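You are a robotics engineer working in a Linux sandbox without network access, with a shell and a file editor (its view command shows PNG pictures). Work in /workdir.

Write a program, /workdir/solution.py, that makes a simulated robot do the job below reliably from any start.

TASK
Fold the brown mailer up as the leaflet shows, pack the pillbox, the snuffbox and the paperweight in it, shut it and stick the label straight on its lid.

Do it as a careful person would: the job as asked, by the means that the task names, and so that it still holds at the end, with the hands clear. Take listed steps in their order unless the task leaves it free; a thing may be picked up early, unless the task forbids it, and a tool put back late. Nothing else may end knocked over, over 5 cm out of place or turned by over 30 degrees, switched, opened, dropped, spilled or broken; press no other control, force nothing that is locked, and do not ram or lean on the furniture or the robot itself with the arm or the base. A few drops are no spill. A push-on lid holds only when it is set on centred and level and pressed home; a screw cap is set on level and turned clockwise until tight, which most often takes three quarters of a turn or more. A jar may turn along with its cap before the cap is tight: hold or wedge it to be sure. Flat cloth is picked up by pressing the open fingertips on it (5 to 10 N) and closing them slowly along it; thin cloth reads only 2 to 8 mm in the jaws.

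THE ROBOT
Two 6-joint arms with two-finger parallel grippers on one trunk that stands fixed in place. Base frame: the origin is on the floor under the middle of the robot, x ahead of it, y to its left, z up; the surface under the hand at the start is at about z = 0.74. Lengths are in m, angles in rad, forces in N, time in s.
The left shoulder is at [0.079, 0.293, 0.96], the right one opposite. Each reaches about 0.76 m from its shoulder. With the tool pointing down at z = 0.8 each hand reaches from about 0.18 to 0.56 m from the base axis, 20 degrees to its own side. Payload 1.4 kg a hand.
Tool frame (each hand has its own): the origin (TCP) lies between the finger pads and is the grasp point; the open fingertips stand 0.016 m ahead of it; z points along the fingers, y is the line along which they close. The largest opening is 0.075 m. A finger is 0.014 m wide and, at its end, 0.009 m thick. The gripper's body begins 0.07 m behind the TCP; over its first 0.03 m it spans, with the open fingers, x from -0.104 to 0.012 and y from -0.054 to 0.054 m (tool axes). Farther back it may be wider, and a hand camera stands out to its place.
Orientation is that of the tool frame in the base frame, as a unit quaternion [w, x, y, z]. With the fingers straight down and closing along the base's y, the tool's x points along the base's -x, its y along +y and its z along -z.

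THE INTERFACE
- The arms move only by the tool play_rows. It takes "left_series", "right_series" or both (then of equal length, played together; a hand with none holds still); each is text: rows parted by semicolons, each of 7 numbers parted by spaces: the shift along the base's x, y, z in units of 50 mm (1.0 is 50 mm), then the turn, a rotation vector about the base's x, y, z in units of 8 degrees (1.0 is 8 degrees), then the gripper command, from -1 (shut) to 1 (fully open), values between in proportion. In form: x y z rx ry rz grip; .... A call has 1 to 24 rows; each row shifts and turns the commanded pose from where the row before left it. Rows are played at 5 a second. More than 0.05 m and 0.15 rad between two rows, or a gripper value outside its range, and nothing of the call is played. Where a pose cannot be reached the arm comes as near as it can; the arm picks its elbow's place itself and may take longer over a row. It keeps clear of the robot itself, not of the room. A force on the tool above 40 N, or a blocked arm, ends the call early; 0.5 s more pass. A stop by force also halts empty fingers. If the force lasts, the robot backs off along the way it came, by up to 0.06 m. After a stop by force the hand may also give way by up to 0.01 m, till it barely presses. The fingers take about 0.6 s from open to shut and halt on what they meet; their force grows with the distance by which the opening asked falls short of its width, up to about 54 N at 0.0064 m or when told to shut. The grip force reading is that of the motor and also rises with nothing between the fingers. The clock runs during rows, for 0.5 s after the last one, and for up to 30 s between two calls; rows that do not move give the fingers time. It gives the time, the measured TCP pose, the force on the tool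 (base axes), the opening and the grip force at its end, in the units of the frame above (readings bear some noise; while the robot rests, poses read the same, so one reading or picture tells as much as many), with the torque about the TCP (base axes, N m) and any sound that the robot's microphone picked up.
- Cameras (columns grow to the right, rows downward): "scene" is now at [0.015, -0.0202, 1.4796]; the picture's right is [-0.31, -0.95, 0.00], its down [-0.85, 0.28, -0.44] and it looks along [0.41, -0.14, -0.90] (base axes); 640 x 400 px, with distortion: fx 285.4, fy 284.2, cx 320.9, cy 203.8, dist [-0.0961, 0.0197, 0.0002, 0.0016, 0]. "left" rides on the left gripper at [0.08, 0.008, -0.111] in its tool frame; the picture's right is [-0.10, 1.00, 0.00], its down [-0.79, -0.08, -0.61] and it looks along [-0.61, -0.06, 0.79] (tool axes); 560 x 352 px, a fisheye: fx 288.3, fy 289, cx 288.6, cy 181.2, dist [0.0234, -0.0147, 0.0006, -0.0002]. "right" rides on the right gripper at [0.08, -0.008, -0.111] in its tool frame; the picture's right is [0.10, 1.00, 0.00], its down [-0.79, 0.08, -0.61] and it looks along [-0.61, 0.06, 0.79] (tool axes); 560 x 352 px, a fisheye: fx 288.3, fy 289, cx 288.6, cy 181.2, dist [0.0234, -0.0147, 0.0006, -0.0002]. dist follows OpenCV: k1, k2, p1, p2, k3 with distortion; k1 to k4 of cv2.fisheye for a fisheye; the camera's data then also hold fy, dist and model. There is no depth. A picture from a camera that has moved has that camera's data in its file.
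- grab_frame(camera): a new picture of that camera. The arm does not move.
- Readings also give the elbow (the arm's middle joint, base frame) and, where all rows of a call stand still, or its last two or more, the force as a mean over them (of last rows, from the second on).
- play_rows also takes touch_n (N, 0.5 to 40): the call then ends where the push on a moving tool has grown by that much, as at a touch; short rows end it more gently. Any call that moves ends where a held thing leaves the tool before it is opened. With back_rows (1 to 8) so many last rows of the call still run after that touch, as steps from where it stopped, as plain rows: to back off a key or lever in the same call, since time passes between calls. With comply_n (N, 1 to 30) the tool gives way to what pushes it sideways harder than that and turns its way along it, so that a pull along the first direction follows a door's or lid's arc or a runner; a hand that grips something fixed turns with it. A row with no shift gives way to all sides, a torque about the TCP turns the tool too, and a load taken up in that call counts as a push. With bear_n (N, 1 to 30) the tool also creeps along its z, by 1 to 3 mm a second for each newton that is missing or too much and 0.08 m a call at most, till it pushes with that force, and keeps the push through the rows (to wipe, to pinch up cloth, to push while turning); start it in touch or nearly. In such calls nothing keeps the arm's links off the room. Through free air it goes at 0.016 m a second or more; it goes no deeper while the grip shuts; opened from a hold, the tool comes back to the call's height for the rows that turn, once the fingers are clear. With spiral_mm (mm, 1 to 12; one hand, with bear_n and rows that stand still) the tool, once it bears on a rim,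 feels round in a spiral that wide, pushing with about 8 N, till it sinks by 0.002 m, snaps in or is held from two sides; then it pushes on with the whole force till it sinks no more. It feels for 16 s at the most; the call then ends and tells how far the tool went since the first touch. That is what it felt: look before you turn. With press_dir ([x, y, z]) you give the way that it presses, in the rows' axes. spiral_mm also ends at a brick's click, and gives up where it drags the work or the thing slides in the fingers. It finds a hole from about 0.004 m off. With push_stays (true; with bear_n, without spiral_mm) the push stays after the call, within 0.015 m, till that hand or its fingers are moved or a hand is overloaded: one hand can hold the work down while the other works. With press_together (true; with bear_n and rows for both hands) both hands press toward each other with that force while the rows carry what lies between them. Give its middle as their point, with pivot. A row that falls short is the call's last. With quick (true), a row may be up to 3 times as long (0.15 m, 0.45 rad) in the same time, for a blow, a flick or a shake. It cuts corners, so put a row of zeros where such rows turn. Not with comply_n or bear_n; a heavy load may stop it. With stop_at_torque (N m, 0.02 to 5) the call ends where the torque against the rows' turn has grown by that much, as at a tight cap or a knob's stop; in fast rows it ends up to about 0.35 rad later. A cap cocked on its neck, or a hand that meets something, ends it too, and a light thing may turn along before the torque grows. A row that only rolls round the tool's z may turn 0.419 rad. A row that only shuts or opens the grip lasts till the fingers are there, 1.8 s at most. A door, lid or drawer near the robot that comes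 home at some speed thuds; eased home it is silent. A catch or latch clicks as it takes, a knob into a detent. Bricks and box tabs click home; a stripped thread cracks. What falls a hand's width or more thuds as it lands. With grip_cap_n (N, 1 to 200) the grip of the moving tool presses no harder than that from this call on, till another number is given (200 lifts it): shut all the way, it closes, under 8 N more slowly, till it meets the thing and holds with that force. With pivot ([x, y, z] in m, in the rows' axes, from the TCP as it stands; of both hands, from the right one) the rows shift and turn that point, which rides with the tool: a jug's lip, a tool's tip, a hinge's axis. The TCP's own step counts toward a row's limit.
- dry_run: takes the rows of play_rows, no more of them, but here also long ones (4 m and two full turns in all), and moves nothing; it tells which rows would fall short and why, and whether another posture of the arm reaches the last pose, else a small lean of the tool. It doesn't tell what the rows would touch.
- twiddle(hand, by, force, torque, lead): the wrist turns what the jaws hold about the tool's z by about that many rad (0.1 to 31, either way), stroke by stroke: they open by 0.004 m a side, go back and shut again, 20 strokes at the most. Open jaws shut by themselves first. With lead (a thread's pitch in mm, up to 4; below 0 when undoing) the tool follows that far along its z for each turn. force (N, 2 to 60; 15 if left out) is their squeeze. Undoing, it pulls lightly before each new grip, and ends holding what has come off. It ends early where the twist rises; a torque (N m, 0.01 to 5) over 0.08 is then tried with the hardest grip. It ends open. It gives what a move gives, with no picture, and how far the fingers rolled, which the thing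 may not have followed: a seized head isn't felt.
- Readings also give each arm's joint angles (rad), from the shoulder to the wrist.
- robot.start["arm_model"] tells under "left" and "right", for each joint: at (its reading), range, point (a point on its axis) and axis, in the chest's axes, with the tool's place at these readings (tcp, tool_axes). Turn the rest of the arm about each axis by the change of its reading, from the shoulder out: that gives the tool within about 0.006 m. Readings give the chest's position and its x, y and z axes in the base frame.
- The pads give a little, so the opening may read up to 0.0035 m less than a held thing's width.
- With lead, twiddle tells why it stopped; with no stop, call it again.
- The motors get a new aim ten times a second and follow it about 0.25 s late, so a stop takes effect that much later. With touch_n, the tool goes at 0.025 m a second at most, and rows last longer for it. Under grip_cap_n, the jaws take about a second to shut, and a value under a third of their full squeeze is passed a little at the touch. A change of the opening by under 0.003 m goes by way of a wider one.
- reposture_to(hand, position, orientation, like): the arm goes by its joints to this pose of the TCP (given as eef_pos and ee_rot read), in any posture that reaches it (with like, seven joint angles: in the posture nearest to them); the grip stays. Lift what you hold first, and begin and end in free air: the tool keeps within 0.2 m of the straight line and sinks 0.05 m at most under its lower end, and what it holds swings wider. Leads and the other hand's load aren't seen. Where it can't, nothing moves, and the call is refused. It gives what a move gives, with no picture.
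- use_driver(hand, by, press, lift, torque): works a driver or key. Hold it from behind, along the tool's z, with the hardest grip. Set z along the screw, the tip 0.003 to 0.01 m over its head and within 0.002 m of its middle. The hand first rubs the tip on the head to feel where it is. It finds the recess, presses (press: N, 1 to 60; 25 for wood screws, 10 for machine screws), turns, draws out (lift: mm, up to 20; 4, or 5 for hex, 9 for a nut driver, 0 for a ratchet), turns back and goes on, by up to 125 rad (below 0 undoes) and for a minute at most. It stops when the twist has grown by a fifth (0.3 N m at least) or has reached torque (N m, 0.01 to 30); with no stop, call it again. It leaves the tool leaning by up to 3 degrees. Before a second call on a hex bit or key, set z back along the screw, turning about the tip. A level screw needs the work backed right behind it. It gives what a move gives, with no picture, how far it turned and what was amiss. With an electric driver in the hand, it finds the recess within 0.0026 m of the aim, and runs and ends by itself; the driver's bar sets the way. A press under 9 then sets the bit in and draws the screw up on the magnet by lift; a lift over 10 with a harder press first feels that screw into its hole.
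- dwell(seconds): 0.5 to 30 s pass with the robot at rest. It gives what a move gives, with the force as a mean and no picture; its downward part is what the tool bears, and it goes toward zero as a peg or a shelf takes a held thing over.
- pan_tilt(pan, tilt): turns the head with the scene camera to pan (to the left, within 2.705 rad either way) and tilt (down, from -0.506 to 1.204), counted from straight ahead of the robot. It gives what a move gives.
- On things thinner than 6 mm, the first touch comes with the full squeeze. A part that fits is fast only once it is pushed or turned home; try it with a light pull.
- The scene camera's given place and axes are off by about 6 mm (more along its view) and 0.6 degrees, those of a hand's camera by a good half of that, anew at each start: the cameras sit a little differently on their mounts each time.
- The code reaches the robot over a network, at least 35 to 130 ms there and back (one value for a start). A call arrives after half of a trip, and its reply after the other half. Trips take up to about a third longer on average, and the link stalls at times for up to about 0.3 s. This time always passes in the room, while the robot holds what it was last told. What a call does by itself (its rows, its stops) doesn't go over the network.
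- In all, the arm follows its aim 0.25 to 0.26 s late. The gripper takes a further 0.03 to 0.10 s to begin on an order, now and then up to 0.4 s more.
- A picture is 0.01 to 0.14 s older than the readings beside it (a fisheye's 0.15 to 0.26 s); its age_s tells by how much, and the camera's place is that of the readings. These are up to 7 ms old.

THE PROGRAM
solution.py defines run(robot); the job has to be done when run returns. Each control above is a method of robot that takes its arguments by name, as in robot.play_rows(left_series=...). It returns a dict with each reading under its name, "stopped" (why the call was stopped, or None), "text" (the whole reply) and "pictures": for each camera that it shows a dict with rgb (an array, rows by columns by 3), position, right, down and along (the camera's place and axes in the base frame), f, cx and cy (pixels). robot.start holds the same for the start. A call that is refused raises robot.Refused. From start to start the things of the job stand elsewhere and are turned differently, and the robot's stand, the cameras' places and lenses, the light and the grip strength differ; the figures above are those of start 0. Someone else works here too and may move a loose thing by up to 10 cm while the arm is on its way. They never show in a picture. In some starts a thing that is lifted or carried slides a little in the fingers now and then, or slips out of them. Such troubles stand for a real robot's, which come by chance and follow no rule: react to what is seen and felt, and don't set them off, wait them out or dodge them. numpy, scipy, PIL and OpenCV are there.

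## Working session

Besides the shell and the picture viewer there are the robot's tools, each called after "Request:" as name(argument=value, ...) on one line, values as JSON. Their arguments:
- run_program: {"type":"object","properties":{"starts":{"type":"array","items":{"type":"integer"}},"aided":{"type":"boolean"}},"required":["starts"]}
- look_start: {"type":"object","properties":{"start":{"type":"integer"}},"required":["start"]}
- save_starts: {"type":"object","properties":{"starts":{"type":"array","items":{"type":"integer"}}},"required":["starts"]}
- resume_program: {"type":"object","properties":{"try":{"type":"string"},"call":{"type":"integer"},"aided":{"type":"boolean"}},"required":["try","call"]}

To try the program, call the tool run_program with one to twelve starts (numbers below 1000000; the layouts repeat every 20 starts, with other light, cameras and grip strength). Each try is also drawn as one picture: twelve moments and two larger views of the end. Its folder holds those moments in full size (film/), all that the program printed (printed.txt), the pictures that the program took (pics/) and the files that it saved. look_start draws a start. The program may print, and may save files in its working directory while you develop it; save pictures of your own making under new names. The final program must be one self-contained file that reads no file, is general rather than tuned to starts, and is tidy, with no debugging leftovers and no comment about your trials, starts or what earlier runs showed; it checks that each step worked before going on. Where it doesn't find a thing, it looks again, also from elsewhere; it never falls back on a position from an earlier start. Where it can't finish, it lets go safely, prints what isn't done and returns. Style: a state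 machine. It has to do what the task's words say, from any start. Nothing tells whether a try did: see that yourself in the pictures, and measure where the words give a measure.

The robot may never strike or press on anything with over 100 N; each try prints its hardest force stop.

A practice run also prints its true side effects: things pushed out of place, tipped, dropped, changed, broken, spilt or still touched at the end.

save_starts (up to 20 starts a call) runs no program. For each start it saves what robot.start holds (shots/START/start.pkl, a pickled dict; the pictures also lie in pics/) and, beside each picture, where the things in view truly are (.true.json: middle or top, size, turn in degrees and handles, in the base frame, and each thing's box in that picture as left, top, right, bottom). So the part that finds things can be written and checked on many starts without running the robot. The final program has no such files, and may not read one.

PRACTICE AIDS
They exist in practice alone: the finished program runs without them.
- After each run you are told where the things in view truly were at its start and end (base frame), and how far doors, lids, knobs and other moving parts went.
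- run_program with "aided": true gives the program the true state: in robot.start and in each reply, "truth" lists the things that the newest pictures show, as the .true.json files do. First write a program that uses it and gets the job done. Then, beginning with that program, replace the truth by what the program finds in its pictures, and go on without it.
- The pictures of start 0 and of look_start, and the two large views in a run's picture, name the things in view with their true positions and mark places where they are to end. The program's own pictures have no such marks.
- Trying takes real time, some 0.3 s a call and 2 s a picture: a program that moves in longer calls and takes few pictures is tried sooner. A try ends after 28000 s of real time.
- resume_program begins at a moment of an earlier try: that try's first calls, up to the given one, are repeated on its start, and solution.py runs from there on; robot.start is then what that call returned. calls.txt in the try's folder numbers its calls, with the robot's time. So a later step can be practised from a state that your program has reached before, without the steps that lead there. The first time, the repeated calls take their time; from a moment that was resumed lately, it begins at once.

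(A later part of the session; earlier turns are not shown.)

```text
    ^^^^^^^^^^^^^^^^^^^^^^^^^^^^^^^^^^^^^^^^^^^^^^^^^^^^^^^^^^^^^^^^^^^^^^^^^^^^^^^^^^^^^^^^^^^^^^^^^^^^^^^^^^^^^^^^^^^^^^^^^^^^^^^^^^^^^^^^
AttributeError: Can't get local object 'lower_lid.<locals>.<lambda>'

end t=923 cpu=91 F=88 B=91 lid=26 tuck=46 Lw=86 Rw=82 | (395.1 42.3 -0.5)

start 134: the program ran to its end; ended at 910 s after 462 calls; force stops 0; side effects: parcel box lid is still touched; parcel box flap is still touched; picture: runs/094_start134/film.png
truly, at the start (base frame, m): brown mailer middle [0.208, 0.09, 0.741], turned -90.0 degrees; pillbox middle [0.218, 0.499, 0.751], turned -69.0 degrees; brown mailer inside top [0.212, 0.09, 0.743], turned -90.0 degrees; snuffbox middle [0.355, 0.329, 0.751], turned 148.0 degrees; paperweight middle [0.376, 0.444, 0.751], turned 172.0 degrees; label middle [0.334, -0.255, 0.815], turned -115.0 degrees; brown mailer back wall middle [0.287, 0.09, 0.741], turned to -0.0 degrees (shut 90.0, open 0.0); brown mailer right back ear middle [0.285, -0.027, 0.741], turned to 0.0 degrees (shut 90.0, open 0.0); brown mailer right outer wall middle [0.208, -0.036, 0.741], turned to -0.0 degrees (shut 90.0, open 0.0); brown mailer lid middle [0.364, 0.09, 0.741], turned to -0.0 degrees (shut 90.0, open 0.0); brown mailer right lid wing middle [0.365, -0.017, 0.741], turned to 0.0 degrees (shut 90.0, open 0.0); brown mailer right wall top middle [0.208, -0.067, 0.741], turned to -0.0 degrees (shut 90.0, open 0.0); brown mailer right inner wall middle [0.208, -0.097, 0.741], turned to 0.0 degrees (shut 90.0, open 0.0); brown mailer left back ear middle [0.285, 0.207, 0.741], turned to 0.0 degrees (shut 90.0, open 0.0); brown mailer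 tuck flap middle [0.438, 0.09, 0.741], turned to -0.0 degrees (shut 90.0, open 0.0); brown mailer left lid wing middle [0.365, 0.197, 0.741], turned to 0.0 degrees (shut 90.0, open 0.0)
truly, at the end (base frame, m): brown mailer middle [0.403, 0.032, 0.741], turned -90.0 degrees; pillbox middle [0.403, -0.033, 0.754], turned 54.0 degrees; brown mailer inside top [0.407, 0.032, 0.743], turned -90.0 degrees; snuffbox middle [0.386, 0.031, 0.754], turned 90.0 degrees; paperweight middle [0.405, 0.092, 0.754], turned -169.0 degrees; label middle [0.334, -0.255, 0.815], turned -115.0 degrees; brown mailer lid middle [0.435, 0.032, 0.841], turned to 30.2 degrees (shut 90.0, open 0.0); brown mailer tuck flap middle [0.389, 0.031, 0.892], turned to 46.1 degrees (shut 90.0, open 0.0); brown mailer right lid wing middle [0.417, -0.057, 0.832], turned to 85.1 degrees (shut 90.0, open 0.0); brown mailer right wall top middle [0.403, -0.064, 0.797], turned to 83.2 degrees (shut 90.0, open 0.0); brown mailer back wall middle [0.456, 0.032, 0.769], turned to 86.8 degrees (shut 90.0, open 0.0); brown mailer front wall middle [0.351, 0.031, 0.769], turned to 89.0 degrees (shut 90.0, open 0.0); brown mailer right inner wall middle [0.403, -0.06, 0.771], turned to 96.0 degrees (shut 90.0, open 0.0); brown mailer right outer wall middle [0.403, -0.067, 0.769], turned to 89.5 degrees (shut 90.0, open 0.0); brown mailer right back ear middle [0.433, -0.064, 0.769], turned to 89.4 degrees (shut 90.0, open 0.0); brown mailer left lid wing middle [0.417, 0.12, 0.832], turned to 85.9 degrees (shut 90.0, open 0.0)
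truly, parts that move: brown mailer back wall turns from 90 (shut) to 0 (open) degrees: -0 at the start, -0 to 149.8 on the way, 86.8 at the end; brown mailer right back ear turns from 90 (shut) to 0 (open) degrees: 0 at the start, -40.3 to 146.1 on the way, 89.4 at the end; brown mailer right outer wall turns from 90 (shut) to 0 (open) degrees: -0 at the start, -0 to 90.5 on the way, 89.5 at the end; brown mailer lid turns from 90 (shut) to 0 (open) degrees: -0 at the start, -2.7 to 32.1 on the way, 30.2 at the end; brown mailer right lid wing turns from 90 (shut) to 0 (open) degrees: 0 at the start, -0.5 to 143.3 on the way, 85.1 at the end; brown mailer right wall top turns from 90 (shut) to 0 (open) degrees: -0 at the start, -0.5 to 98.2 on the way, 83.2 at the end; brown mailer right inner wall turns from 90 (shut) to 0 (open) degrees: 0 at the start, 0 to 109 on the way, 96 at the end; brown mailer left back ear turns from 90 (shut) to 0 (open) degrees: 0 at the start, -42 to 147 on the way, 89.5 at the end
^^^^^^^^^^^^^^^^^^^^^^^^^^^^^^^^^^^^^^^^^^^^^^^^
    hands={h:(rig.tip(h).p,rig.tip(h).R,rig.opening(h),rig.joints(h)) for h in HANDS},**kw),open('snap_%04d_%s.pkl'%(rig.robot.n,tag),'wb'))
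    ^^^^^^^^^^^^^^^^^^^^^^^^^^^^^^^^^^^^^^^^^^^^^^^^^^^^^^^^^^^^^^^^^^^^^^^^^^^^^^^^^^^^^^^^^^^^^^^^^^^^^^^^^^^^^^^^^^^^^^^^^^^^^^^^^^^^^^^^
AttributeError: Can't get local object 'lower_lid.<locals>.<lambda>'

end t=910 cpu=89 F=89 B=87 lid=30 tuck=46 Lw=86 Rw=85 | (403.0 31.6 0.1)

start 124: the program ran to its end; ended at 872 s after 443 calls; force stops 0; side effects: parcel box lid is still touched; parcel box flap is still touched; picture: runs/094_start124/film.png
truly, at the start (base frame, m): brown mailer middle [0.245, -0.082, 0.741], turned -72.0 degrees; pillbox middle [0.333, 0.146, 0.751], turned 63.0 degrees; brown mailer inside top [0.249, -0.081, 0.743], turned -72.0 degrees; snuffbox middle [0.218, 0.257, 0.751], turned -94.0 degrees; paperweight middle [0.431, 0.085, 0.751], turned 139.0 degrees; label middle [0.445, -0.456, 0.815], turned -68.0 degrees; brown mailer left back ear middle [0.283, 0.054, 0.741], turned to 0.0 degrees (shut 90.0, open 0.0); brown mailer right wall top middle [0.293, -0.231, 0.741], turned to -0.0 degrees (shut 90.0, open 0.0); brown mailer right inner wall middle [0.302, -0.26, 0.741], turned to 0.0 degrees (shut 90.0, open 0.0); brown mailer right outer wall middle [0.284, -0.202, 0.741], turned to -0.0 degrees (shut 90.0, open 0.0); brown mailer right back ear middle [0.355, -0.17, 0.741], turned to 0.0 degrees (shut 90.0, open 0.0); brown mailer left outer wall middle [0.207, 0.038, 0.741], turned to -0.0 degrees (shut 90.0, open 0.0); brown mailer left wall top middle [0.197, 0.067, 0.741], turned to -0.0 degrees (shut 90.0, open 0.0); brown mailer left inner wall middle [0.188, 0.096, 0.741], turned to -0.0 degrees (shut 90.0, open 0.0); brown mailer left lid wing middle [0.362, 0.068, 0.741], turned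 to 0.0 degrees (shut 90.0, open 0.0); brown mailer right front ear middle [0.207, -0.217, 0.741], turned to -0.0 degrees (shut 90.0, open 0.0)
truly, at the end (base frame, m): brown mailer middle [0.415, -0.004, 0.741], turned -81.0 degrees; brown mailer inside top [0.419, -0.003, 0.743], turned -81.0 degrees; snuffbox middle [0.4, -0.007, 0.754], turned -82.0 degrees; label middle [0.445, -0.456, 0.815], turned -68.0 degrees; brown mailer tuck flap middle [0.354, -0.013, 0.831], turned to 46.5 degrees (shut 90.0, open 0.0); brown mailer lid middle [0.421, -0.003, 0.818], turned to 63.0 degrees (shut 90.0, open 0.0); brown mailer front wall middle [0.364, -0.012, 0.769], turned to 88.7 degrees (shut 90.0, open 0.0); brown mailer right lid wing middle [0.425, -0.091, 0.8], turned to 88.1 degrees (shut 90.0, open 0.0); brown mailer right wall top middle [0.43, -0.098, 0.797], turned to 82.6 degrees (shut 90.0, open 0.0); brown mailer right front ear middle [0.401, -0.102, 0.768], turned to 89.4 degrees (shut 90.0, open 0.0); brown mailer right inner wall middle [0.43, -0.094, 0.771], turned to 96.6 degrees (shut 90.0, open 0.0); brown mailer right outer wall middle [0.431, -0.101, 0.769], turned to 89.5 degrees (shut 90.0, open 0.0); brown mailer back wall middle [0.466, 0.004, 0.769], turned to 91.4 degrees (shut 90.0, open 0.0); brown mailer left lid wing middle [0.398, 0.082, 0.8], turned to 88.1 degrees (shut 90.0, open 0.0); brown mailer left wall top middle [0.401, 0.09, 0.797], turned to 81.1 degrees (shut 90.0, open 0.0); brown mailer left inner wall middle [0.401, 0.087, 0.771], turned to 98.1 degrees (shut 90.0, open 0.0)
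truly, parts that move: brown mailer left back ear turns from 90 (shut) to 0 (open) degrees: 0 at the start, -51.4 to 151.8 on the way, 89.4 at the end; brown mailer right wall top turns from 90 (shut) to 0 (open) degrees: -0 at the start, -0.5 to 99.2 on the way, 82.6 at the end; brown mailer right inner wall turns from 90 (shut) to 0 (open) degrees: 0 at the start, 0 to 109.5 on the way, 96.6 at the end; brown mailer right outer wall turns from 90 (shut) to 0 (open) degrees: -0 at the start, -0 to 90.5 on the way, 89.5 at the end; brown mailer right back ear turns from 90 (shut) to 0 (open) degrees: 0 at the start, -50.7 to 152.9 on the way, 89.4 at the end; brown mailer left outer wall turns from 90 (shut) to 0 (open) degrees: -0 at the start, -0.1 to 90.5 on the way, 89.6 at the end; brown mailer left wall top turns from 90 (shut) to 0 (open) degrees: -0 at the start, -0.9 to 98.7 on the way, 81.1 at the end; brown mailer left inner wall turns from 90 (shut) to 0 (open) degrees: -0 at the start, -0 to 110.9 on the way, 98.1 at the end
^^^^^^^^^^^^^^^^^^^^^^^^^^^^^^^^^^^^^^^^^^^^^^^^
    hands={h:(rig.tip(h).p,rig.tip(h).R,rig.opening(h),rig.joints(h)) for h in HANDS},**kw),open('snap_%04d_%s.pkl'%(rig.robot.n,tag),'wb'))
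    ^^^^^^^^^^^^^^^^^^^^^^^^^^^^^^^^^^^^^^^^^^^^^^^^^^^^^^^^^^^^^^^^^^^^^^^^^^^^^^^^^^^^^^^^^^^^^^^^^^^^^^^^^^^^^^^^^^^^^^^^^^^^^^^^^^^^^^^^
AttributeError: Can't get local object 'lower_lid.<locals>.<lambda>'

end t=871 cpu=86 F=89 B=91 lid=63 tuck=46 Lw=88 Rw=88 | (415.4 -3.8 8.9)

start 126: the program ran to its end; ended at 860 s after 433 calls; force stops 0; side effects: parcel box lid is still touched; parcel box flap is still touched; picture: runs/094_start126/film.png
truly, at the start (base frame, m): brown mailer middle [0.295, -0.026, 0.741], turned -86.0 degrees; pillbox middle [0.462, 0.172, 0.751], turned 75.0 degrees; brown mailer inside top [0.299, -0.026, 0.743], turned -86.0 degrees; snuffbox middle [0.511, 0.357, 0.751], turned -85.0 degrees; paperweight middle [0.416, 0.352, 0.751], turned -119.0 degrees; label middle [0.375, -0.325, 0.815], turned -112.0 degrees; brown mailer right outer wall middle [0.304, -0.152, 0.741], turned to -0.0 degrees (shut 90.0, open 0.0); brown mailer right back ear middle [0.381, -0.138, 0.741], turned to 0.0 degrees (shut 90.0, open 0.0); brown mailer right wall top middle [0.306, -0.183, 0.741], turned to -0.0 degrees (shut 90.0, open 0.0); brown mailer back wall middle [0.374, -0.021, 0.741], turned to -0.0 degrees (shut 90.0, open 0.0); brown mailer right front ear middle [0.226, -0.148, 0.741], turned to -0.0 degrees (shut 90.0, open 0.0); brown mailer right inner wall middle [0.308, -0.212, 0.741], turned to 0.0 degrees (shut 90.0, open 0.0); brown mailer left inner wall middle [0.283, 0.16, 0.741], turned to -0.0 degrees (shut 90.0, open 0.0); brown mailer front wall middle [0.217, -0.031, 0.741], turned to 0.0 degrees (shut 90.0, open 0.0); brown mailer right lid wing middle [0.459, -0.122, 0.741], turned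 to 0.0 degrees (shut 90.0, open 0.0); brown mailer left wall top middle [0.285, 0.13, 0.741], turned to -0.0 degrees (shut 90.0, open 0.0)
truly, at the end (base frame, m): brown mailer middle [0.43, -0.008, 0.741], turned -83.0 degrees; snuffbox middle [0.414, -0.01, 0.754], turned -83.0 degrees; label middle [0.375, -0.325, 0.815], turned -112.0 degrees; brown mailer tuck flap middle [0.37, -0.015, 0.835], turned to 48.9 degrees (shut 90.0, open 0.0); brown mailer lid middle [0.436, -0.007, 0.82], turned to 60.6 degrees (shut 90.0, open 0.0); brown mailer right lid wing middle [0.437, -0.096, 0.803], turned to 88.0 degrees (shut 90.0, open 0.0); brown mailer front wall middle [0.378, -0.014, 0.769], turned to 89.0 degrees (shut 90.0, open 0.0); brown mailer right wall top middle [0.442, -0.103, 0.797], turned to 81.7 degrees (shut 90.0, open 0.0); brown mailer right front ear middle [0.412, -0.106, 0.768], turned to 89.4 degrees (shut 90.0, open 0.0); brown mailer right inner wall middle [0.441, -0.099, 0.771], turned to 97.5 degrees (shut 90.0, open 0.0); brown mailer right outer wall middle [0.442, -0.106, 0.769], turned to 89.5 degrees (shut 90.0, open 0.0); brown mailer back wall middle [0.48, -0.002, 0.769], turned to 91.4 degrees (shut 90.0, open 0.0); brown mailer left lid wing middle [0.415, 0.079, 0.803], turned to 88.0 degrees (shut 90.0, open 0.0); brown mailer left wall top middle [0.418, 0.086, 0.797], turned to 85.7 degrees (shut 90.0, open 0.0); brown mailer left inner wall middle [0.419, 0.083, 0.77], turned to 93.5 degrees (shut 90.0, open 0.0); brown mailer left outer wall middle [0.418, 0.09, 0.769], turned to 89.5 degrees (shut 90.0, open 0.0)
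truly, parts that move: brown mailer right outer wall turns from 90 (shut) to 0 (open) degrees: -0 at the start, -0 to 90.5 on the way, 89.5 at the end; brown mailer right back ear turns from 90 (shut) to 0 (open) degrees: 0 at the start, -49.9 to 150.7 on the way, 89.4 at the end; brown mailer right wall top turns from 90 (shut) to 0 (open) degrees: -0 at the start, -0.4 to 99.4 on the way, 81.7 at the end; brown mailer back wall turns from 90 (shut) to 0 (open) degrees: -0 at the start, -0 to 152.5 on the way, 91.4 at the end; brown mailer right front ear turns from 90 (shut) to 0 (open) degrees: -0 at the start, -24.8 to 153.7 on the way, 89.4 at the end; brown mailer right inner wall turns from 90 (shut) to 0 (open) degrees: 0 at the start, 0 to 110.5 on the way, 97.5 at the end; brown mailer left inner wall turns from 90 (shut) to 0 (open) degrees: -0 at the start, -0 to 110.7 on the way, 93.5 at the end; brown mailer front wall turns from 90 (shut) to 0 (open) degrees: 0 at the start, 0 to 147.1 on the way, 89 at the end
^^^^^^^^^^^^^^^^^^^^^^^^^^^^^^^^^^^^^^^^^^^^^^^^
    hands={h:(rig.tip(h).p,rig.tip(h).R,rig.opening(h),rig.joints(h)) for h in HANDS},**kw),open('snap_%04d_%s.pkl'%(rig.robot.n,tag),'wb'))
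    ^^^^^^^^^^^^^^^^^^^^^^^^^^^^^^^^^^^^^^^^^^^^^^^^^^^^^^^^^^^^^^^^^^^^^^^^^^^^^^^^^^^^^^^^^^^^^^^^^^^^^^^^^^^^^^^^^^^^^^^^^^^^^^^^^^^^^^^^
AttributeError: Can't get local object 'lower_lid.<locals>.<lambda>'

end t=859 cpu=84 F=89 B=91 lid=61 tuck=49 Lw=88 Rw=88 | (429.9 -8.1 7.0)

start 127: the program ran to its end; ended at 932 s after 476 calls; force stops 0; side effects: parcel box lid is still touched; parcel box flap is still touched; picture: runs/094_start127/film.png
truly, at the start (base frame, m): brown mailer middle [0.3, -0.03, 0.741], turned -94.0 degrees; pillbox middle [0.383, 0.213, 0.751], turned -12.0 degrees; brown mailer inside top [0.304, -0.03, 0.743], turned -94.0 degrees; snuffbox middle [0.431, 0.354, 0.751], turned -105.0 degrees; paperweight middle [0.268, 0.238, 0.751], turned 43.0 degrees; label middle [0.389, -0.351, 0.815], turned -97.0 degrees; brown mailer left inner wall middle [0.313, 0.157, 0.741], turned to -0.0 degrees (shut 90.0, open 0.0); brown mailer left wall top middle [0.311, 0.127, 0.741], turned to -0.0 degrees (shut 90.0, open 0.0); brown mailer left outer wall middle [0.309, 0.096, 0.741], turned to -0.0 degrees (shut 90.0, open 0.0); brown mailer left back ear middle [0.386, 0.082, 0.741], turned to 0.0 degrees (shut 90.0, open 0.0); brown mailer left front ear middle [0.231, 0.093, 0.741], turned to -0.0 degrees (shut 90.0, open 0.0); brown mailer right outer wall middle [0.29, -0.155, 0.741], turned to -0.0 degrees (shut 90.0, open 0.0); brown mailer right front ear middle [0.214, -0.141, 0.741], turned to -0.0 degrees (shut 90.0, open 0.0); brown mailer front wall middle [0.221, -0.024, 0.741], turned to 0.0 degrees (shut 90.0, open 0.0); brown mailer right wall top middle [0.288, -0.186, 0.741], turned to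 -0.0 degrees (shut 90.0, open 0.0); brown mailer left lid wing middle [0.464, 0.065, 0.741], turned to 0.0 degrees (shut 90.0, open 0.0)
truly, at the end (base frame, m): brown mailer middle [0.394, 0.001, 0.741], turned -89.0 degrees; pillbox middle [0.403, -0.066, 0.754], turned 4.0 degrees; brown mailer inside top [0.398, 0.001, 0.743], turned -89.0 degrees; snuffbox middle [0.381, 0.0, 0.754], turned -89.0 degrees; paperweight middle [0.398, 0.057, 0.754], turned -6.0 degrees; label middle [0.389, -0.351, 0.815], turned -97.0 degrees; brown mailer lid middle [0.428, 0.002, 0.843], turned to 25.3 degrees (shut 90.0, open 0.0); brown mailer tuck flap middle [0.387, 0.001, 0.897], turned to 45.9 degrees (shut 90.0, open 0.0); brown mailer right lid wing middle [0.411, -0.087, 0.835], turned to 85.0 degrees (shut 90.0, open 0.0); brown mailer right wall top middle [0.395, -0.094, 0.797], turned to 83.8 degrees (shut 90.0, open 0.0); brown mailer back wall middle [0.447, 0.002, 0.769], turned to 87.5 degrees (shut 90.0, open 0.0); brown mailer front wall middle [0.342, 0.001, 0.769], turned to 88.9 degrees (shut 90.0, open 0.0); brown mailer right inner wall middle [0.395, -0.09, 0.771], turned to 95.4 degrees (shut 90.0, open 0.0); brown mailer left lid wing middle [0.409, 0.09, 0.835], turned to 85.5 degrees (shut 90.0, open 0.0); brown mailer right outer wall middle [0.395, -0.097, 0.769], turned to 89.5 degrees (shut 90.0, open 0.0); brown mailer right back ear middle [0.425, -0.093, 0.769], turned to 89.4 degrees (shut 90.0, open 0.0)
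truly, parts that move: brown mailer left inner wall turns from 90 (shut) to 0 (open) degrees: -0 at the start, -0 to 111.1 on the way, 93.1 at the end; brown mailer left wall top turns from 90 (shut) to 0 (open) degrees: -0 at the start, -0.9 to 99.4 on the way, 86.1 at the end; brown mailer left outer wall turns from 90 (shut) to 0 (open) degrees: -0 at the start, -0.1 to 90.6 on the way, 89.5 at the end; brown mailer left back ear turns from 90 (shut) to 0 (open) degrees: 0 at the start, -54.4 to 159.2 on the way, 89.4 at the end; brown mailer left front ear turns from 90 (shut) to 0 (open) degrees: -0 at the start, -28.1 to 155.4 on the way, 89.4 at the end; brown mailer right outer wall turns from 90 (shut) to 0 (open) degrees: -0 at the start, -0 to 90.6 on the way, 89.5 at the end; brown mailer right front ear turns from 90 (shut) to 0 (open) degrees: -0 at the start, -28.1 to 151.4 on the way, 89.4 at the end; brown mailer front wall turns from 90 (shut) to 0 (open) degrees: 0 at the start, 0 to 148.5 on the way, 88.9 at the end
^^^^^^^^^^^^^^^^^^^^^^^^^^^^^^^^^^^^^^^^^^^^^^^^
    hands={h:(rig.tip(h).p,rig.tip(h).R,rig.opening(h),rig.joints(h)) for h in HANDS},**kw),open('snap_%04d_%s.pkl'%(rig.robot.n,tag),'wb'))
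    ^^^^^^^^^^^^^^^^^^^^^^^^^^^^^^^^^^^^^^^^^^^^^^^^^^^^^^^^^^^^^^^^^^^^^^^^^^^^^^^^^^^^^^^^^^^^^^^^^^^^^^^^^^^^^^^^^^^^^^^^^^^^^^^^^^^^^^^^
AttributeError: Can't get local object 'lower_lid.<locals>.<lambda>'

end t=932 cpu=91 F=89 B=88 lid=25 tuck=46 Lw=86 Rw=85 | (394.1 1.4 0.6)

start 130: the program ran to its end; ended at 975 s after 499 calls; force stops 1, the hardest at 40 N; side effects: parcel box lid is still touched; parcel box flap is still touched; picture: runs/094_start130/film.png
truly, at the start (base frame, m): brown mailer middle [0.324, -0.1, 0.741], turned -68.0 degrees; pillbox middle [0.289, 0.154, 0.751], turned 179.0 degrees; brown mailer inside top [0.327, -0.099, 0.743], turned -68.0 degrees; snuffbox middle [0.391, 0.14, 0.751], turned 11.0 degrees; paperweight middle [0.469, 0.112, 0.751], turned 85.0 degrees; label middle [0.309, -0.46, 0.815], turned -80.0 degrees; brown mailer front wall middle [0.251, -0.129, 0.741], turned to 0.0 degrees (shut 90.0, open 0.0); brown mailer right front ear middle [0.295, -0.238, 0.741], turned to -0.0 degrees (shut 90.0, open 0.0); brown mailer right outer wall middle [0.37, -0.217, 0.741], turned to -0.0 degrees (shut 90.0, open 0.0); brown mailer back wall middle [0.397, -0.071, 0.741], turned to -0.0 degrees (shut 90.0, open 0.0); brown mailer right wall top middle [0.382, -0.246, 0.741], turned to -0.0 degrees (shut 90.0, open 0.0); brown mailer right back ear middle [0.439, -0.18, 0.741], turned to 0.0 degrees (shut 90.0, open 0.0); brown mailer left front ear middle [0.208, -0.02, 0.741], turned to -0.0 degrees (shut 90.0, open 0.0); brown mailer right inner wall middle [0.393, -0.274, 0.741], turned to 0.0 degrees (shut 90.0, open 0.0); brown mailer left outer wall middle [0.277, 0.017, 0.741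], turned to -0.0 degrees (shut 90.0, open 0.0); brown mailer left back ear middle [0.352, 0.037, 0.741], turned to 0.0 degrees (shut 90.0, open 0.0)
truly, at the end (base frame, m): brown mailer middle [0.409, 0.015, 0.741], turned -90.0 degrees; pillbox middle [0.414, -0.049, 0.754], turned -120.0 degrees; brown mailer inside top [0.413, 0.015, 0.743], turned -90.0 degrees; snuffbox middle [0.395, 0.014, 0.754], turned 90.0 degrees; paperweight middle [0.412, 0.071, 0.754], turned 117.0 degrees; label middle [0.309, -0.46, 0.815], turned -80.0 degrees; brown mailer lid middle [0.441, 0.015, 0.842], turned to 25.4 degrees (shut 90.0, open 0.0); brown mailer tuck flap middle [0.398, 0.015, 0.897], turned to 42.2 degrees (shut 90.0, open 0.0); brown mailer right lid wing middle [0.422, -0.074, 0.834], turned to 84.2 degrees (shut 90.0, open 0.0); brown mailer right wall top middle [0.409, -0.08, 0.797], turned to 84.2 degrees (shut 90.0, open 0.0); brown mailer back wall middle [0.461, 0.015, 0.769], turned to 88.9 degrees (shut 90.0, open 0.0); brown mailer front wall middle [0.357, 0.015, 0.769], turned to 88.8 degrees (shut 90.0, open 0.0); brown mailer left lid wing middle [0.423, 0.104, 0.834], turned to 85.3 degrees (shut 90.0, open 0.0); brown mailer right inner wall middle [0.409, -0.076, 0.77], turned to 95.0 degrees (shut 90.0, open 0.0); brown mailer right outer wall middle [0.409, -0.084, 0.769], turned to 89.5 degrees (shut 90.0, open 0.0); brown mailer right front ear middle [0.379, -0.08, 0.768], turned to 89.4 degrees (shut 90.0, open 0.0)
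truly, parts that move: brown mailer front wall turns from 90 (shut) to 0 (open) degrees: 0 at the start, 0 to 147.6 on the way, 88.8 at the end; brown mailer right front ear turns from 90 (shut) to 0 (open) degrees: -0 at the start, -26.3 to 144.9 on the way, 89.4 at the end; brown mailer right outer wall turns from 90 (shut) to 0 (open) degrees: -0 at the start, -0 to 90.5 on the way, 89.5 at the end; brown mailer back wall turns from 90 (shut) to 0 (open) degrees: -0 at the start, -0 to 150.7 on the way, 88.9 at the end; brown mailer right wall top turns from 90 (shut) to 0 (open) degrees: -0 at the start, -0.5 to 98.7 on the way, 84.2 at the end; brown mailer right back ear turns from 90 (shut) to 0 (open) degrees: 0 at the start, -44.9 to 149 on the way, 89.4 at the end; brown mailer left front ear turns from 90 (shut) to 0 (open) degrees: -0 at the start, -26.3 to 157.7 on the way, 89.5 at the end; brown mailer right inner wall turns from 90 (shut) to 0 (open) degrees: 0 at the start, 0 to 109.9 on the way, 95 at the end
^^^^^^^^^^^^^^^^^^^^^^^^^^^^^^^^^^^^^^^^^^^^^^^^
    hands={h:(rig.tip(h).p,rig.tip(h).R,rig.opening(h),rig.joints(h)) for h in HANDS},**kw),open('snap_%04d_%s.pkl'%(rig.robot.n,tag),'wb'))
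    ^^^^^^^^^^^^^^^^^^^^^^^^^^^^^^^^^^^^^^^^^^^^^^^^^^^^^^^^^^^^^^^^^^^^^^^^^^^^^^^^^^^^^^^^^^^^^^^^^^^^^^^^^^^^^^^^^^^^^^^^^^^^^^^^^^^^^^^^
AttributeError: Can't get local object 'lower_lid.<locals>.<lambda>'

end t=974 cpu=96 F=89 B=89 lid=25 tuck=42 Lw=85 Rw=84 | (409.0 15.0 -0.0)

start 135: the program ran to its end; ended at 963 s after 481 calls; force stops 0; side effects: parcel box lid is still touched; parcel box flap is still touched; picture: runs/094_start135/film.png
truly, at the start (base frame, m): brown mailer middle [0.38, -0.159, 0.741], turned -89.0 degrees; pillbox middle [0.337, 0.266, 0.751], turned -116.0 degrees; brown mailer inside top [0.384, -0.159, 0.743], turned -89.0 degrees; snuffbox middle [0.332, 0.126, 0.751], turned -69.0 degrees; paperweight middle [0.482, 0.071, 0.751], turned 167.0 degrees; label middle [0.494, -0.409, 0.815], turned -79.0 degrees; brown mailer front wall middle [0.302, -0.161, 0.741], turned to 0.0 degrees (shut 90.0, open 0.0); brown mailer left front ear middle [0.3, -0.043, 0.741], turned to -0.0 degrees (shut 90.0, open 0.0); brown mailer right front ear middle [0.305, -0.278, 0.741], turned to -0.0 degrees (shut 90.0, open 0.0); brown mailer left outer wall middle [0.378, -0.033, 0.741], turned to -0.0 degrees (shut 90.0, open 0.0); brown mailer right outer wall middle [0.383, -0.285, 0.741], turned to -0.0 degrees (shut 90.0, open 0.0); brown mailer back wall middle [0.46, -0.157, 0.741], turned to -0.0 degrees (shut 90.0, open 0.0); brown mailer left wall top middle [0.377, -0.002, 0.741], turned to -0.0 degrees (shut 90.0, open 0.0); brown mailer right wall top middle [0.384, -0.316, 0.741], turned to -0.0 degrees (shut 90.0, open 0.0); brown mailer left back ear middle [0.456, -0.04, 0.741], turned to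 0.0 degrees (shut 90.0, open 0.0); brown mailer left inner wall middle [0.377, 0.028, 0.741], turned to -0.0 degrees (shut 90.0, open 0.0)
truly, at the end (base frame, m): brown mailer middle [0.397, -0.008, 0.741], turned -87.0 degrees; pillbox middle [0.409, -0.065, 0.754], turned -82.0 degrees; brown mailer inside top [0.401, -0.008, 0.743], turned -87.0 degrees; snuffbox middle [0.392, -0.006, 0.754], turned -96.0 degrees; paperweight middle [0.4, 0.048, 0.754], turned -157.0 degrees; brown mailer lid middle [0.428, -0.006, 0.842], turned to 23.4 degrees (shut 90.0, open 0.0); brown mailer tuck flap middle [0.385, -0.009, 0.898], turned to 40.1 degrees (shut 90.0, open 0.0); brown mailer right lid wing middle [0.414, -0.096, 0.834], turned to 86.2 degrees (shut 90.0, open 0.0); brown mailer right wall top middle [0.403, -0.103, 0.797], turned to 82.9 degrees (shut 90.0, open 0.0); brown mailer back wall middle [0.448, -0.005, 0.769], turned to 90.9 degrees (shut 90.0, open 0.0); brown mailer front wall middle [0.345, -0.011, 0.769], turned to 88.9 degrees (shut 90.0, open 0.0); brown mailer left lid wing middle [0.404, 0.081, 0.834], turned to 85.4 degrees (shut 90.0, open 0.0); brown mailer right inner wall middle [0.403, -0.1, 0.771], turned to 96.3 degrees (shut 90.0, open 0.0); brown mailer right outer wall middle [0.403, -0.107, 0.769], turned to 89.5 degrees (shut 90.0, open 0.0); brown mailer right front ear middle [0.374, -0.105, 0.768], turned to 89.4 degrees (shut 90.0, open 0.0); brown mailer left wall top middle [0.392, 0.087, 0.797], turned to 82.8 degrees (shut 90.0, open 0.0)
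truly, parts that move: brown mailer front wall turns from 90 (shut) to 0 (open) degrees: 0 at the start, 0 to 145.9 on the way, 88.9 at the end; brown mailer left front ear turns from 90 (shut) to 0 (open) degrees: -0 at the start, -21.5 to 152.1 on the way, 89.4 at the end; brown mailer right front ear turns from 90 (shut) to 0 (open) degrees: -0 at the start, -21.5 to 155 on the way, 89.4 at the end; brown mailer left outer wall turns from 90 (shut) to 0 (open) degrees: -0 at the start, -0.1 to 90.5 on the way, 89.5 at the end; brown mailer right outer wall turns from 90 (shut) to 0 (open) degrees: -0 at the start, -0 to 90.5 on the way, 89.5 at the end; brown mailer back wall turns from 90 (shut) to 0 (open) degrees: -0 at the start, -0 to 152.2 on the way, 90.9 at the end; brown mailer left wall top turns from 90 (shut) to 0 (open) degrees: -0 at the start, -0.9 to 99.2 on the way, 82.8 at the end; brown mailer right wall top turns from 90 (shut) to 0 (open) degrees: -0 at the start, -0.5 to 99.2 on the way, 82.9 at the end
^^^^^^^^^^^^^^^^^^^^^^^^^^^^^^^^^^^^^^^^^^^^^^^^
    hands={h:(rig.tip(h).p,rig.tip(h).R,rig.opening(h),rig.joints(h)) for h in HANDS},**kw),open('snap_%04d_%s.pkl'%(rig.robot.n,tag),'wb'))
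    ^^^^^^^^^^^^^^^^^^^^^^^^^^^^^^^^^^^^^^^^^^^^^^^^^^^^^^^^^^^^^^^^^^^^^^^^^^^^^^^^^^^^^^^^^^^^^^^^^^^^^^^^^^^^^^^^^^^^^^^^^^^^^^^^^^^^^^^^
AttributeError: Can't get local object 'lower_lid.<locals>.<lambda>'

end t=962 cpu=98 F=89 B=91 lid=23 tuck=40 Lw=85 Rw=86 | (397.2 -8.1 3.4)

start 136: the program ran to its end; ended at 871 s after 438 calls; force stops 0; side effects: parcel box lid is still touched; parcel box flap is still touched; picture: runs/094_start136/film.png
truly, at the start (base frame, m): brown mailer middle [0.369, -0.034, 0.741], turned -101.0 degrees; pillbox middle [0.295, 0.306, 0.751], turned -124.0 degrees; brown mailer inside top [0.373, -0.035, 0.743], turned -101.0 degrees; snuffbox middle [0.502, 0.289, 0.751], turned -43.0 degrees; paperweight middle [0.364, 0.264, 0.751], turned -109.0 degrees; label middle [0.346, -0.382, 0.815], turned -68.0 degrees; brown mailer left inner wall middle [0.406, 0.149, 0.741], turned to -0.0 degrees (shut 90.0, open 0.0); brown mailer left wall top middle [0.4, 0.12, 0.741], turned to -0.0 degrees (shut 90.0, open 0.0); brown mailer left front ear middle [0.316, 0.096, 0.741], turned to -0.0 degrees (shut 90.0, open 0.0); brown mailer left outer wall middle [0.394, 0.09, 0.741], turned to -0.0 degrees (shut 90.0, open 0.0); label feeder middle [0.388, -0.365, 0.777], turned -68.0 degrees; brown mailer left back ear middle [0.469, 0.066, 0.741], turned to 0.0 degrees (shut 90.0, open 0.0); brown mailer front wall middle [0.292, -0.018, 0.741], turned to 0.0 degrees (shut 90.0, open 0.0); brown mailer left lid wing middle [0.544, 0.04, 0.741], turned to 0.0 degrees (shut 90.0, open 0.0); brown mailer back wall middle [0.447, -0.049, 0.741], turned to -0.0 degrees (shut 90.0, open 0.0); brown mailer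 right inner wall middle [0.333, -0.217, 0.741], turned to 0.0 degrees (shut 90.0, open 0.0)
truly, at the end (base frame, m): brown mailer middle [0.398, 0.003, 0.741], turned -87.0 degrees; pillbox middle [0.409, -0.053, 0.754], turned -108.0 degrees; brown mailer inside top [0.402, 0.003, 0.743], turned -87.0 degrees; snuffbox middle [0.384, 0.003, 0.754], turned -88.0 degrees; paperweight middle [0.401, 0.07, 0.754], turned -94.0 degrees; label middle [0.346, -0.382, 0.815], turned -68.0 degrees; brown mailer lid middle [0.428, 0.005, 0.842], turned to 23.3 degrees (shut 90.0, open 0.0); brown mailer tuck flap middle [0.385, 0.002, 0.896], turned to 45.0 degrees (shut 90.0, open 0.0); brown mailer right lid wing middle [0.415, -0.085, 0.834], turned to 84.9 degrees (shut 90.0, open 0.0); brown mailer right wall top middle [0.404, -0.092, 0.797], turned to 83.1 degrees (shut 90.0, open 0.0); brown mailer back wall middle [0.449, 0.006, 0.769], turned to 91.1 degrees (shut 90.0, open 0.0); brown mailer front wall middle [0.346, 0.0, 0.769], turned to 88.9 degrees (shut 90.0, open 0.0); brown mailer left lid wing middle [0.405, 0.092, 0.834], turned to 86.3 degrees (shut 90.0, open 0.0); brown mailer right inner wall middle [0.404, -0.088, 0.771], turned to 96.1 degrees (shut 90.0, open 0.0); brown mailer right outer wall middle [0.404, -0.095, 0.769], turned to 89.5 degrees (shut 90.0, open 0.0); brown mailer right front ear middle [0.374, -0.094, 0.768], turned to 89.4 degrees (shut 90.0, open 0.0)
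truly, parts that move: brown mailer left inner wall turns from 90 (shut) to 0 (open) degrees: -0 at the start, -0 to 103.6 on the way, 93.5 at the end; brown mailer left wall top turns from 90 (shut) to 0 (open) degrees: -0 at the start, -0.8 to 99.4 on the way, 85.8 at the end; brown mailer left front ear turns from 90 (shut) to 0 (open) degrees: -0 at the start, -26.3 to 156.2 on the way, 89.4 at the end; brown mailer left outer wall turns from 90 (shut) to 0 (open) degrees: -0 at the start, -0.1 to 90.6 on the way, 89.5 at the end; brown mailer left back ear turns from 90 (shut) to 0 (open) degrees: 0 at the start, -50.4 to 155 on the way, 89.4 at the end; brown mailer front wall turns from 90 (shut) to 0 (open) degrees: 0 at the start, 0 to 147.6 on the way, 88.9 at the end; brown mailer left lid wing turns from 90 (shut) to 0 (open) degrees: 0 at the start, 0 to 145.4 on the way, 86.3 at the end; brown mailer back wall turns from 90 (shut) to 0 (open) degrees: -0 at the start, -0 to 152.3 on the way, 91.1 at the end
^^^^^^^^^^^^^^^^^^^^^^^^^^^^^^^^^^^^^^^^^^^^^^^^
    hands={h:(rig.tip(h).p,rig.tip(h).R,rig.opening(h),rig.joints(h)) for h in HANDS},**kw),open('snap_%04d_%s.pkl'%(rig.robot.n,tag),'wb'))
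    ^^^^^^^^^^^^^^^^^^^^^^^^^^^^^^^^^^^^^^^^^^^^^^^^^^^^^^^^^^^^^^^^^^^^^^^^^^^^^^^^^^^^^^^^^^^^^^^^^^^^^^^^^^^^^^^^^^^^^^^^^^^^^^^^^^^^^^^^
AttributeError: Can't get local object 'lower_lid.<locals>.<lambda>'

end t=870 cpu=85 F=89 B=91 lid=23 tuck=45 Lw=86 Rw=85 | (398.2 3.1 3.4)
```

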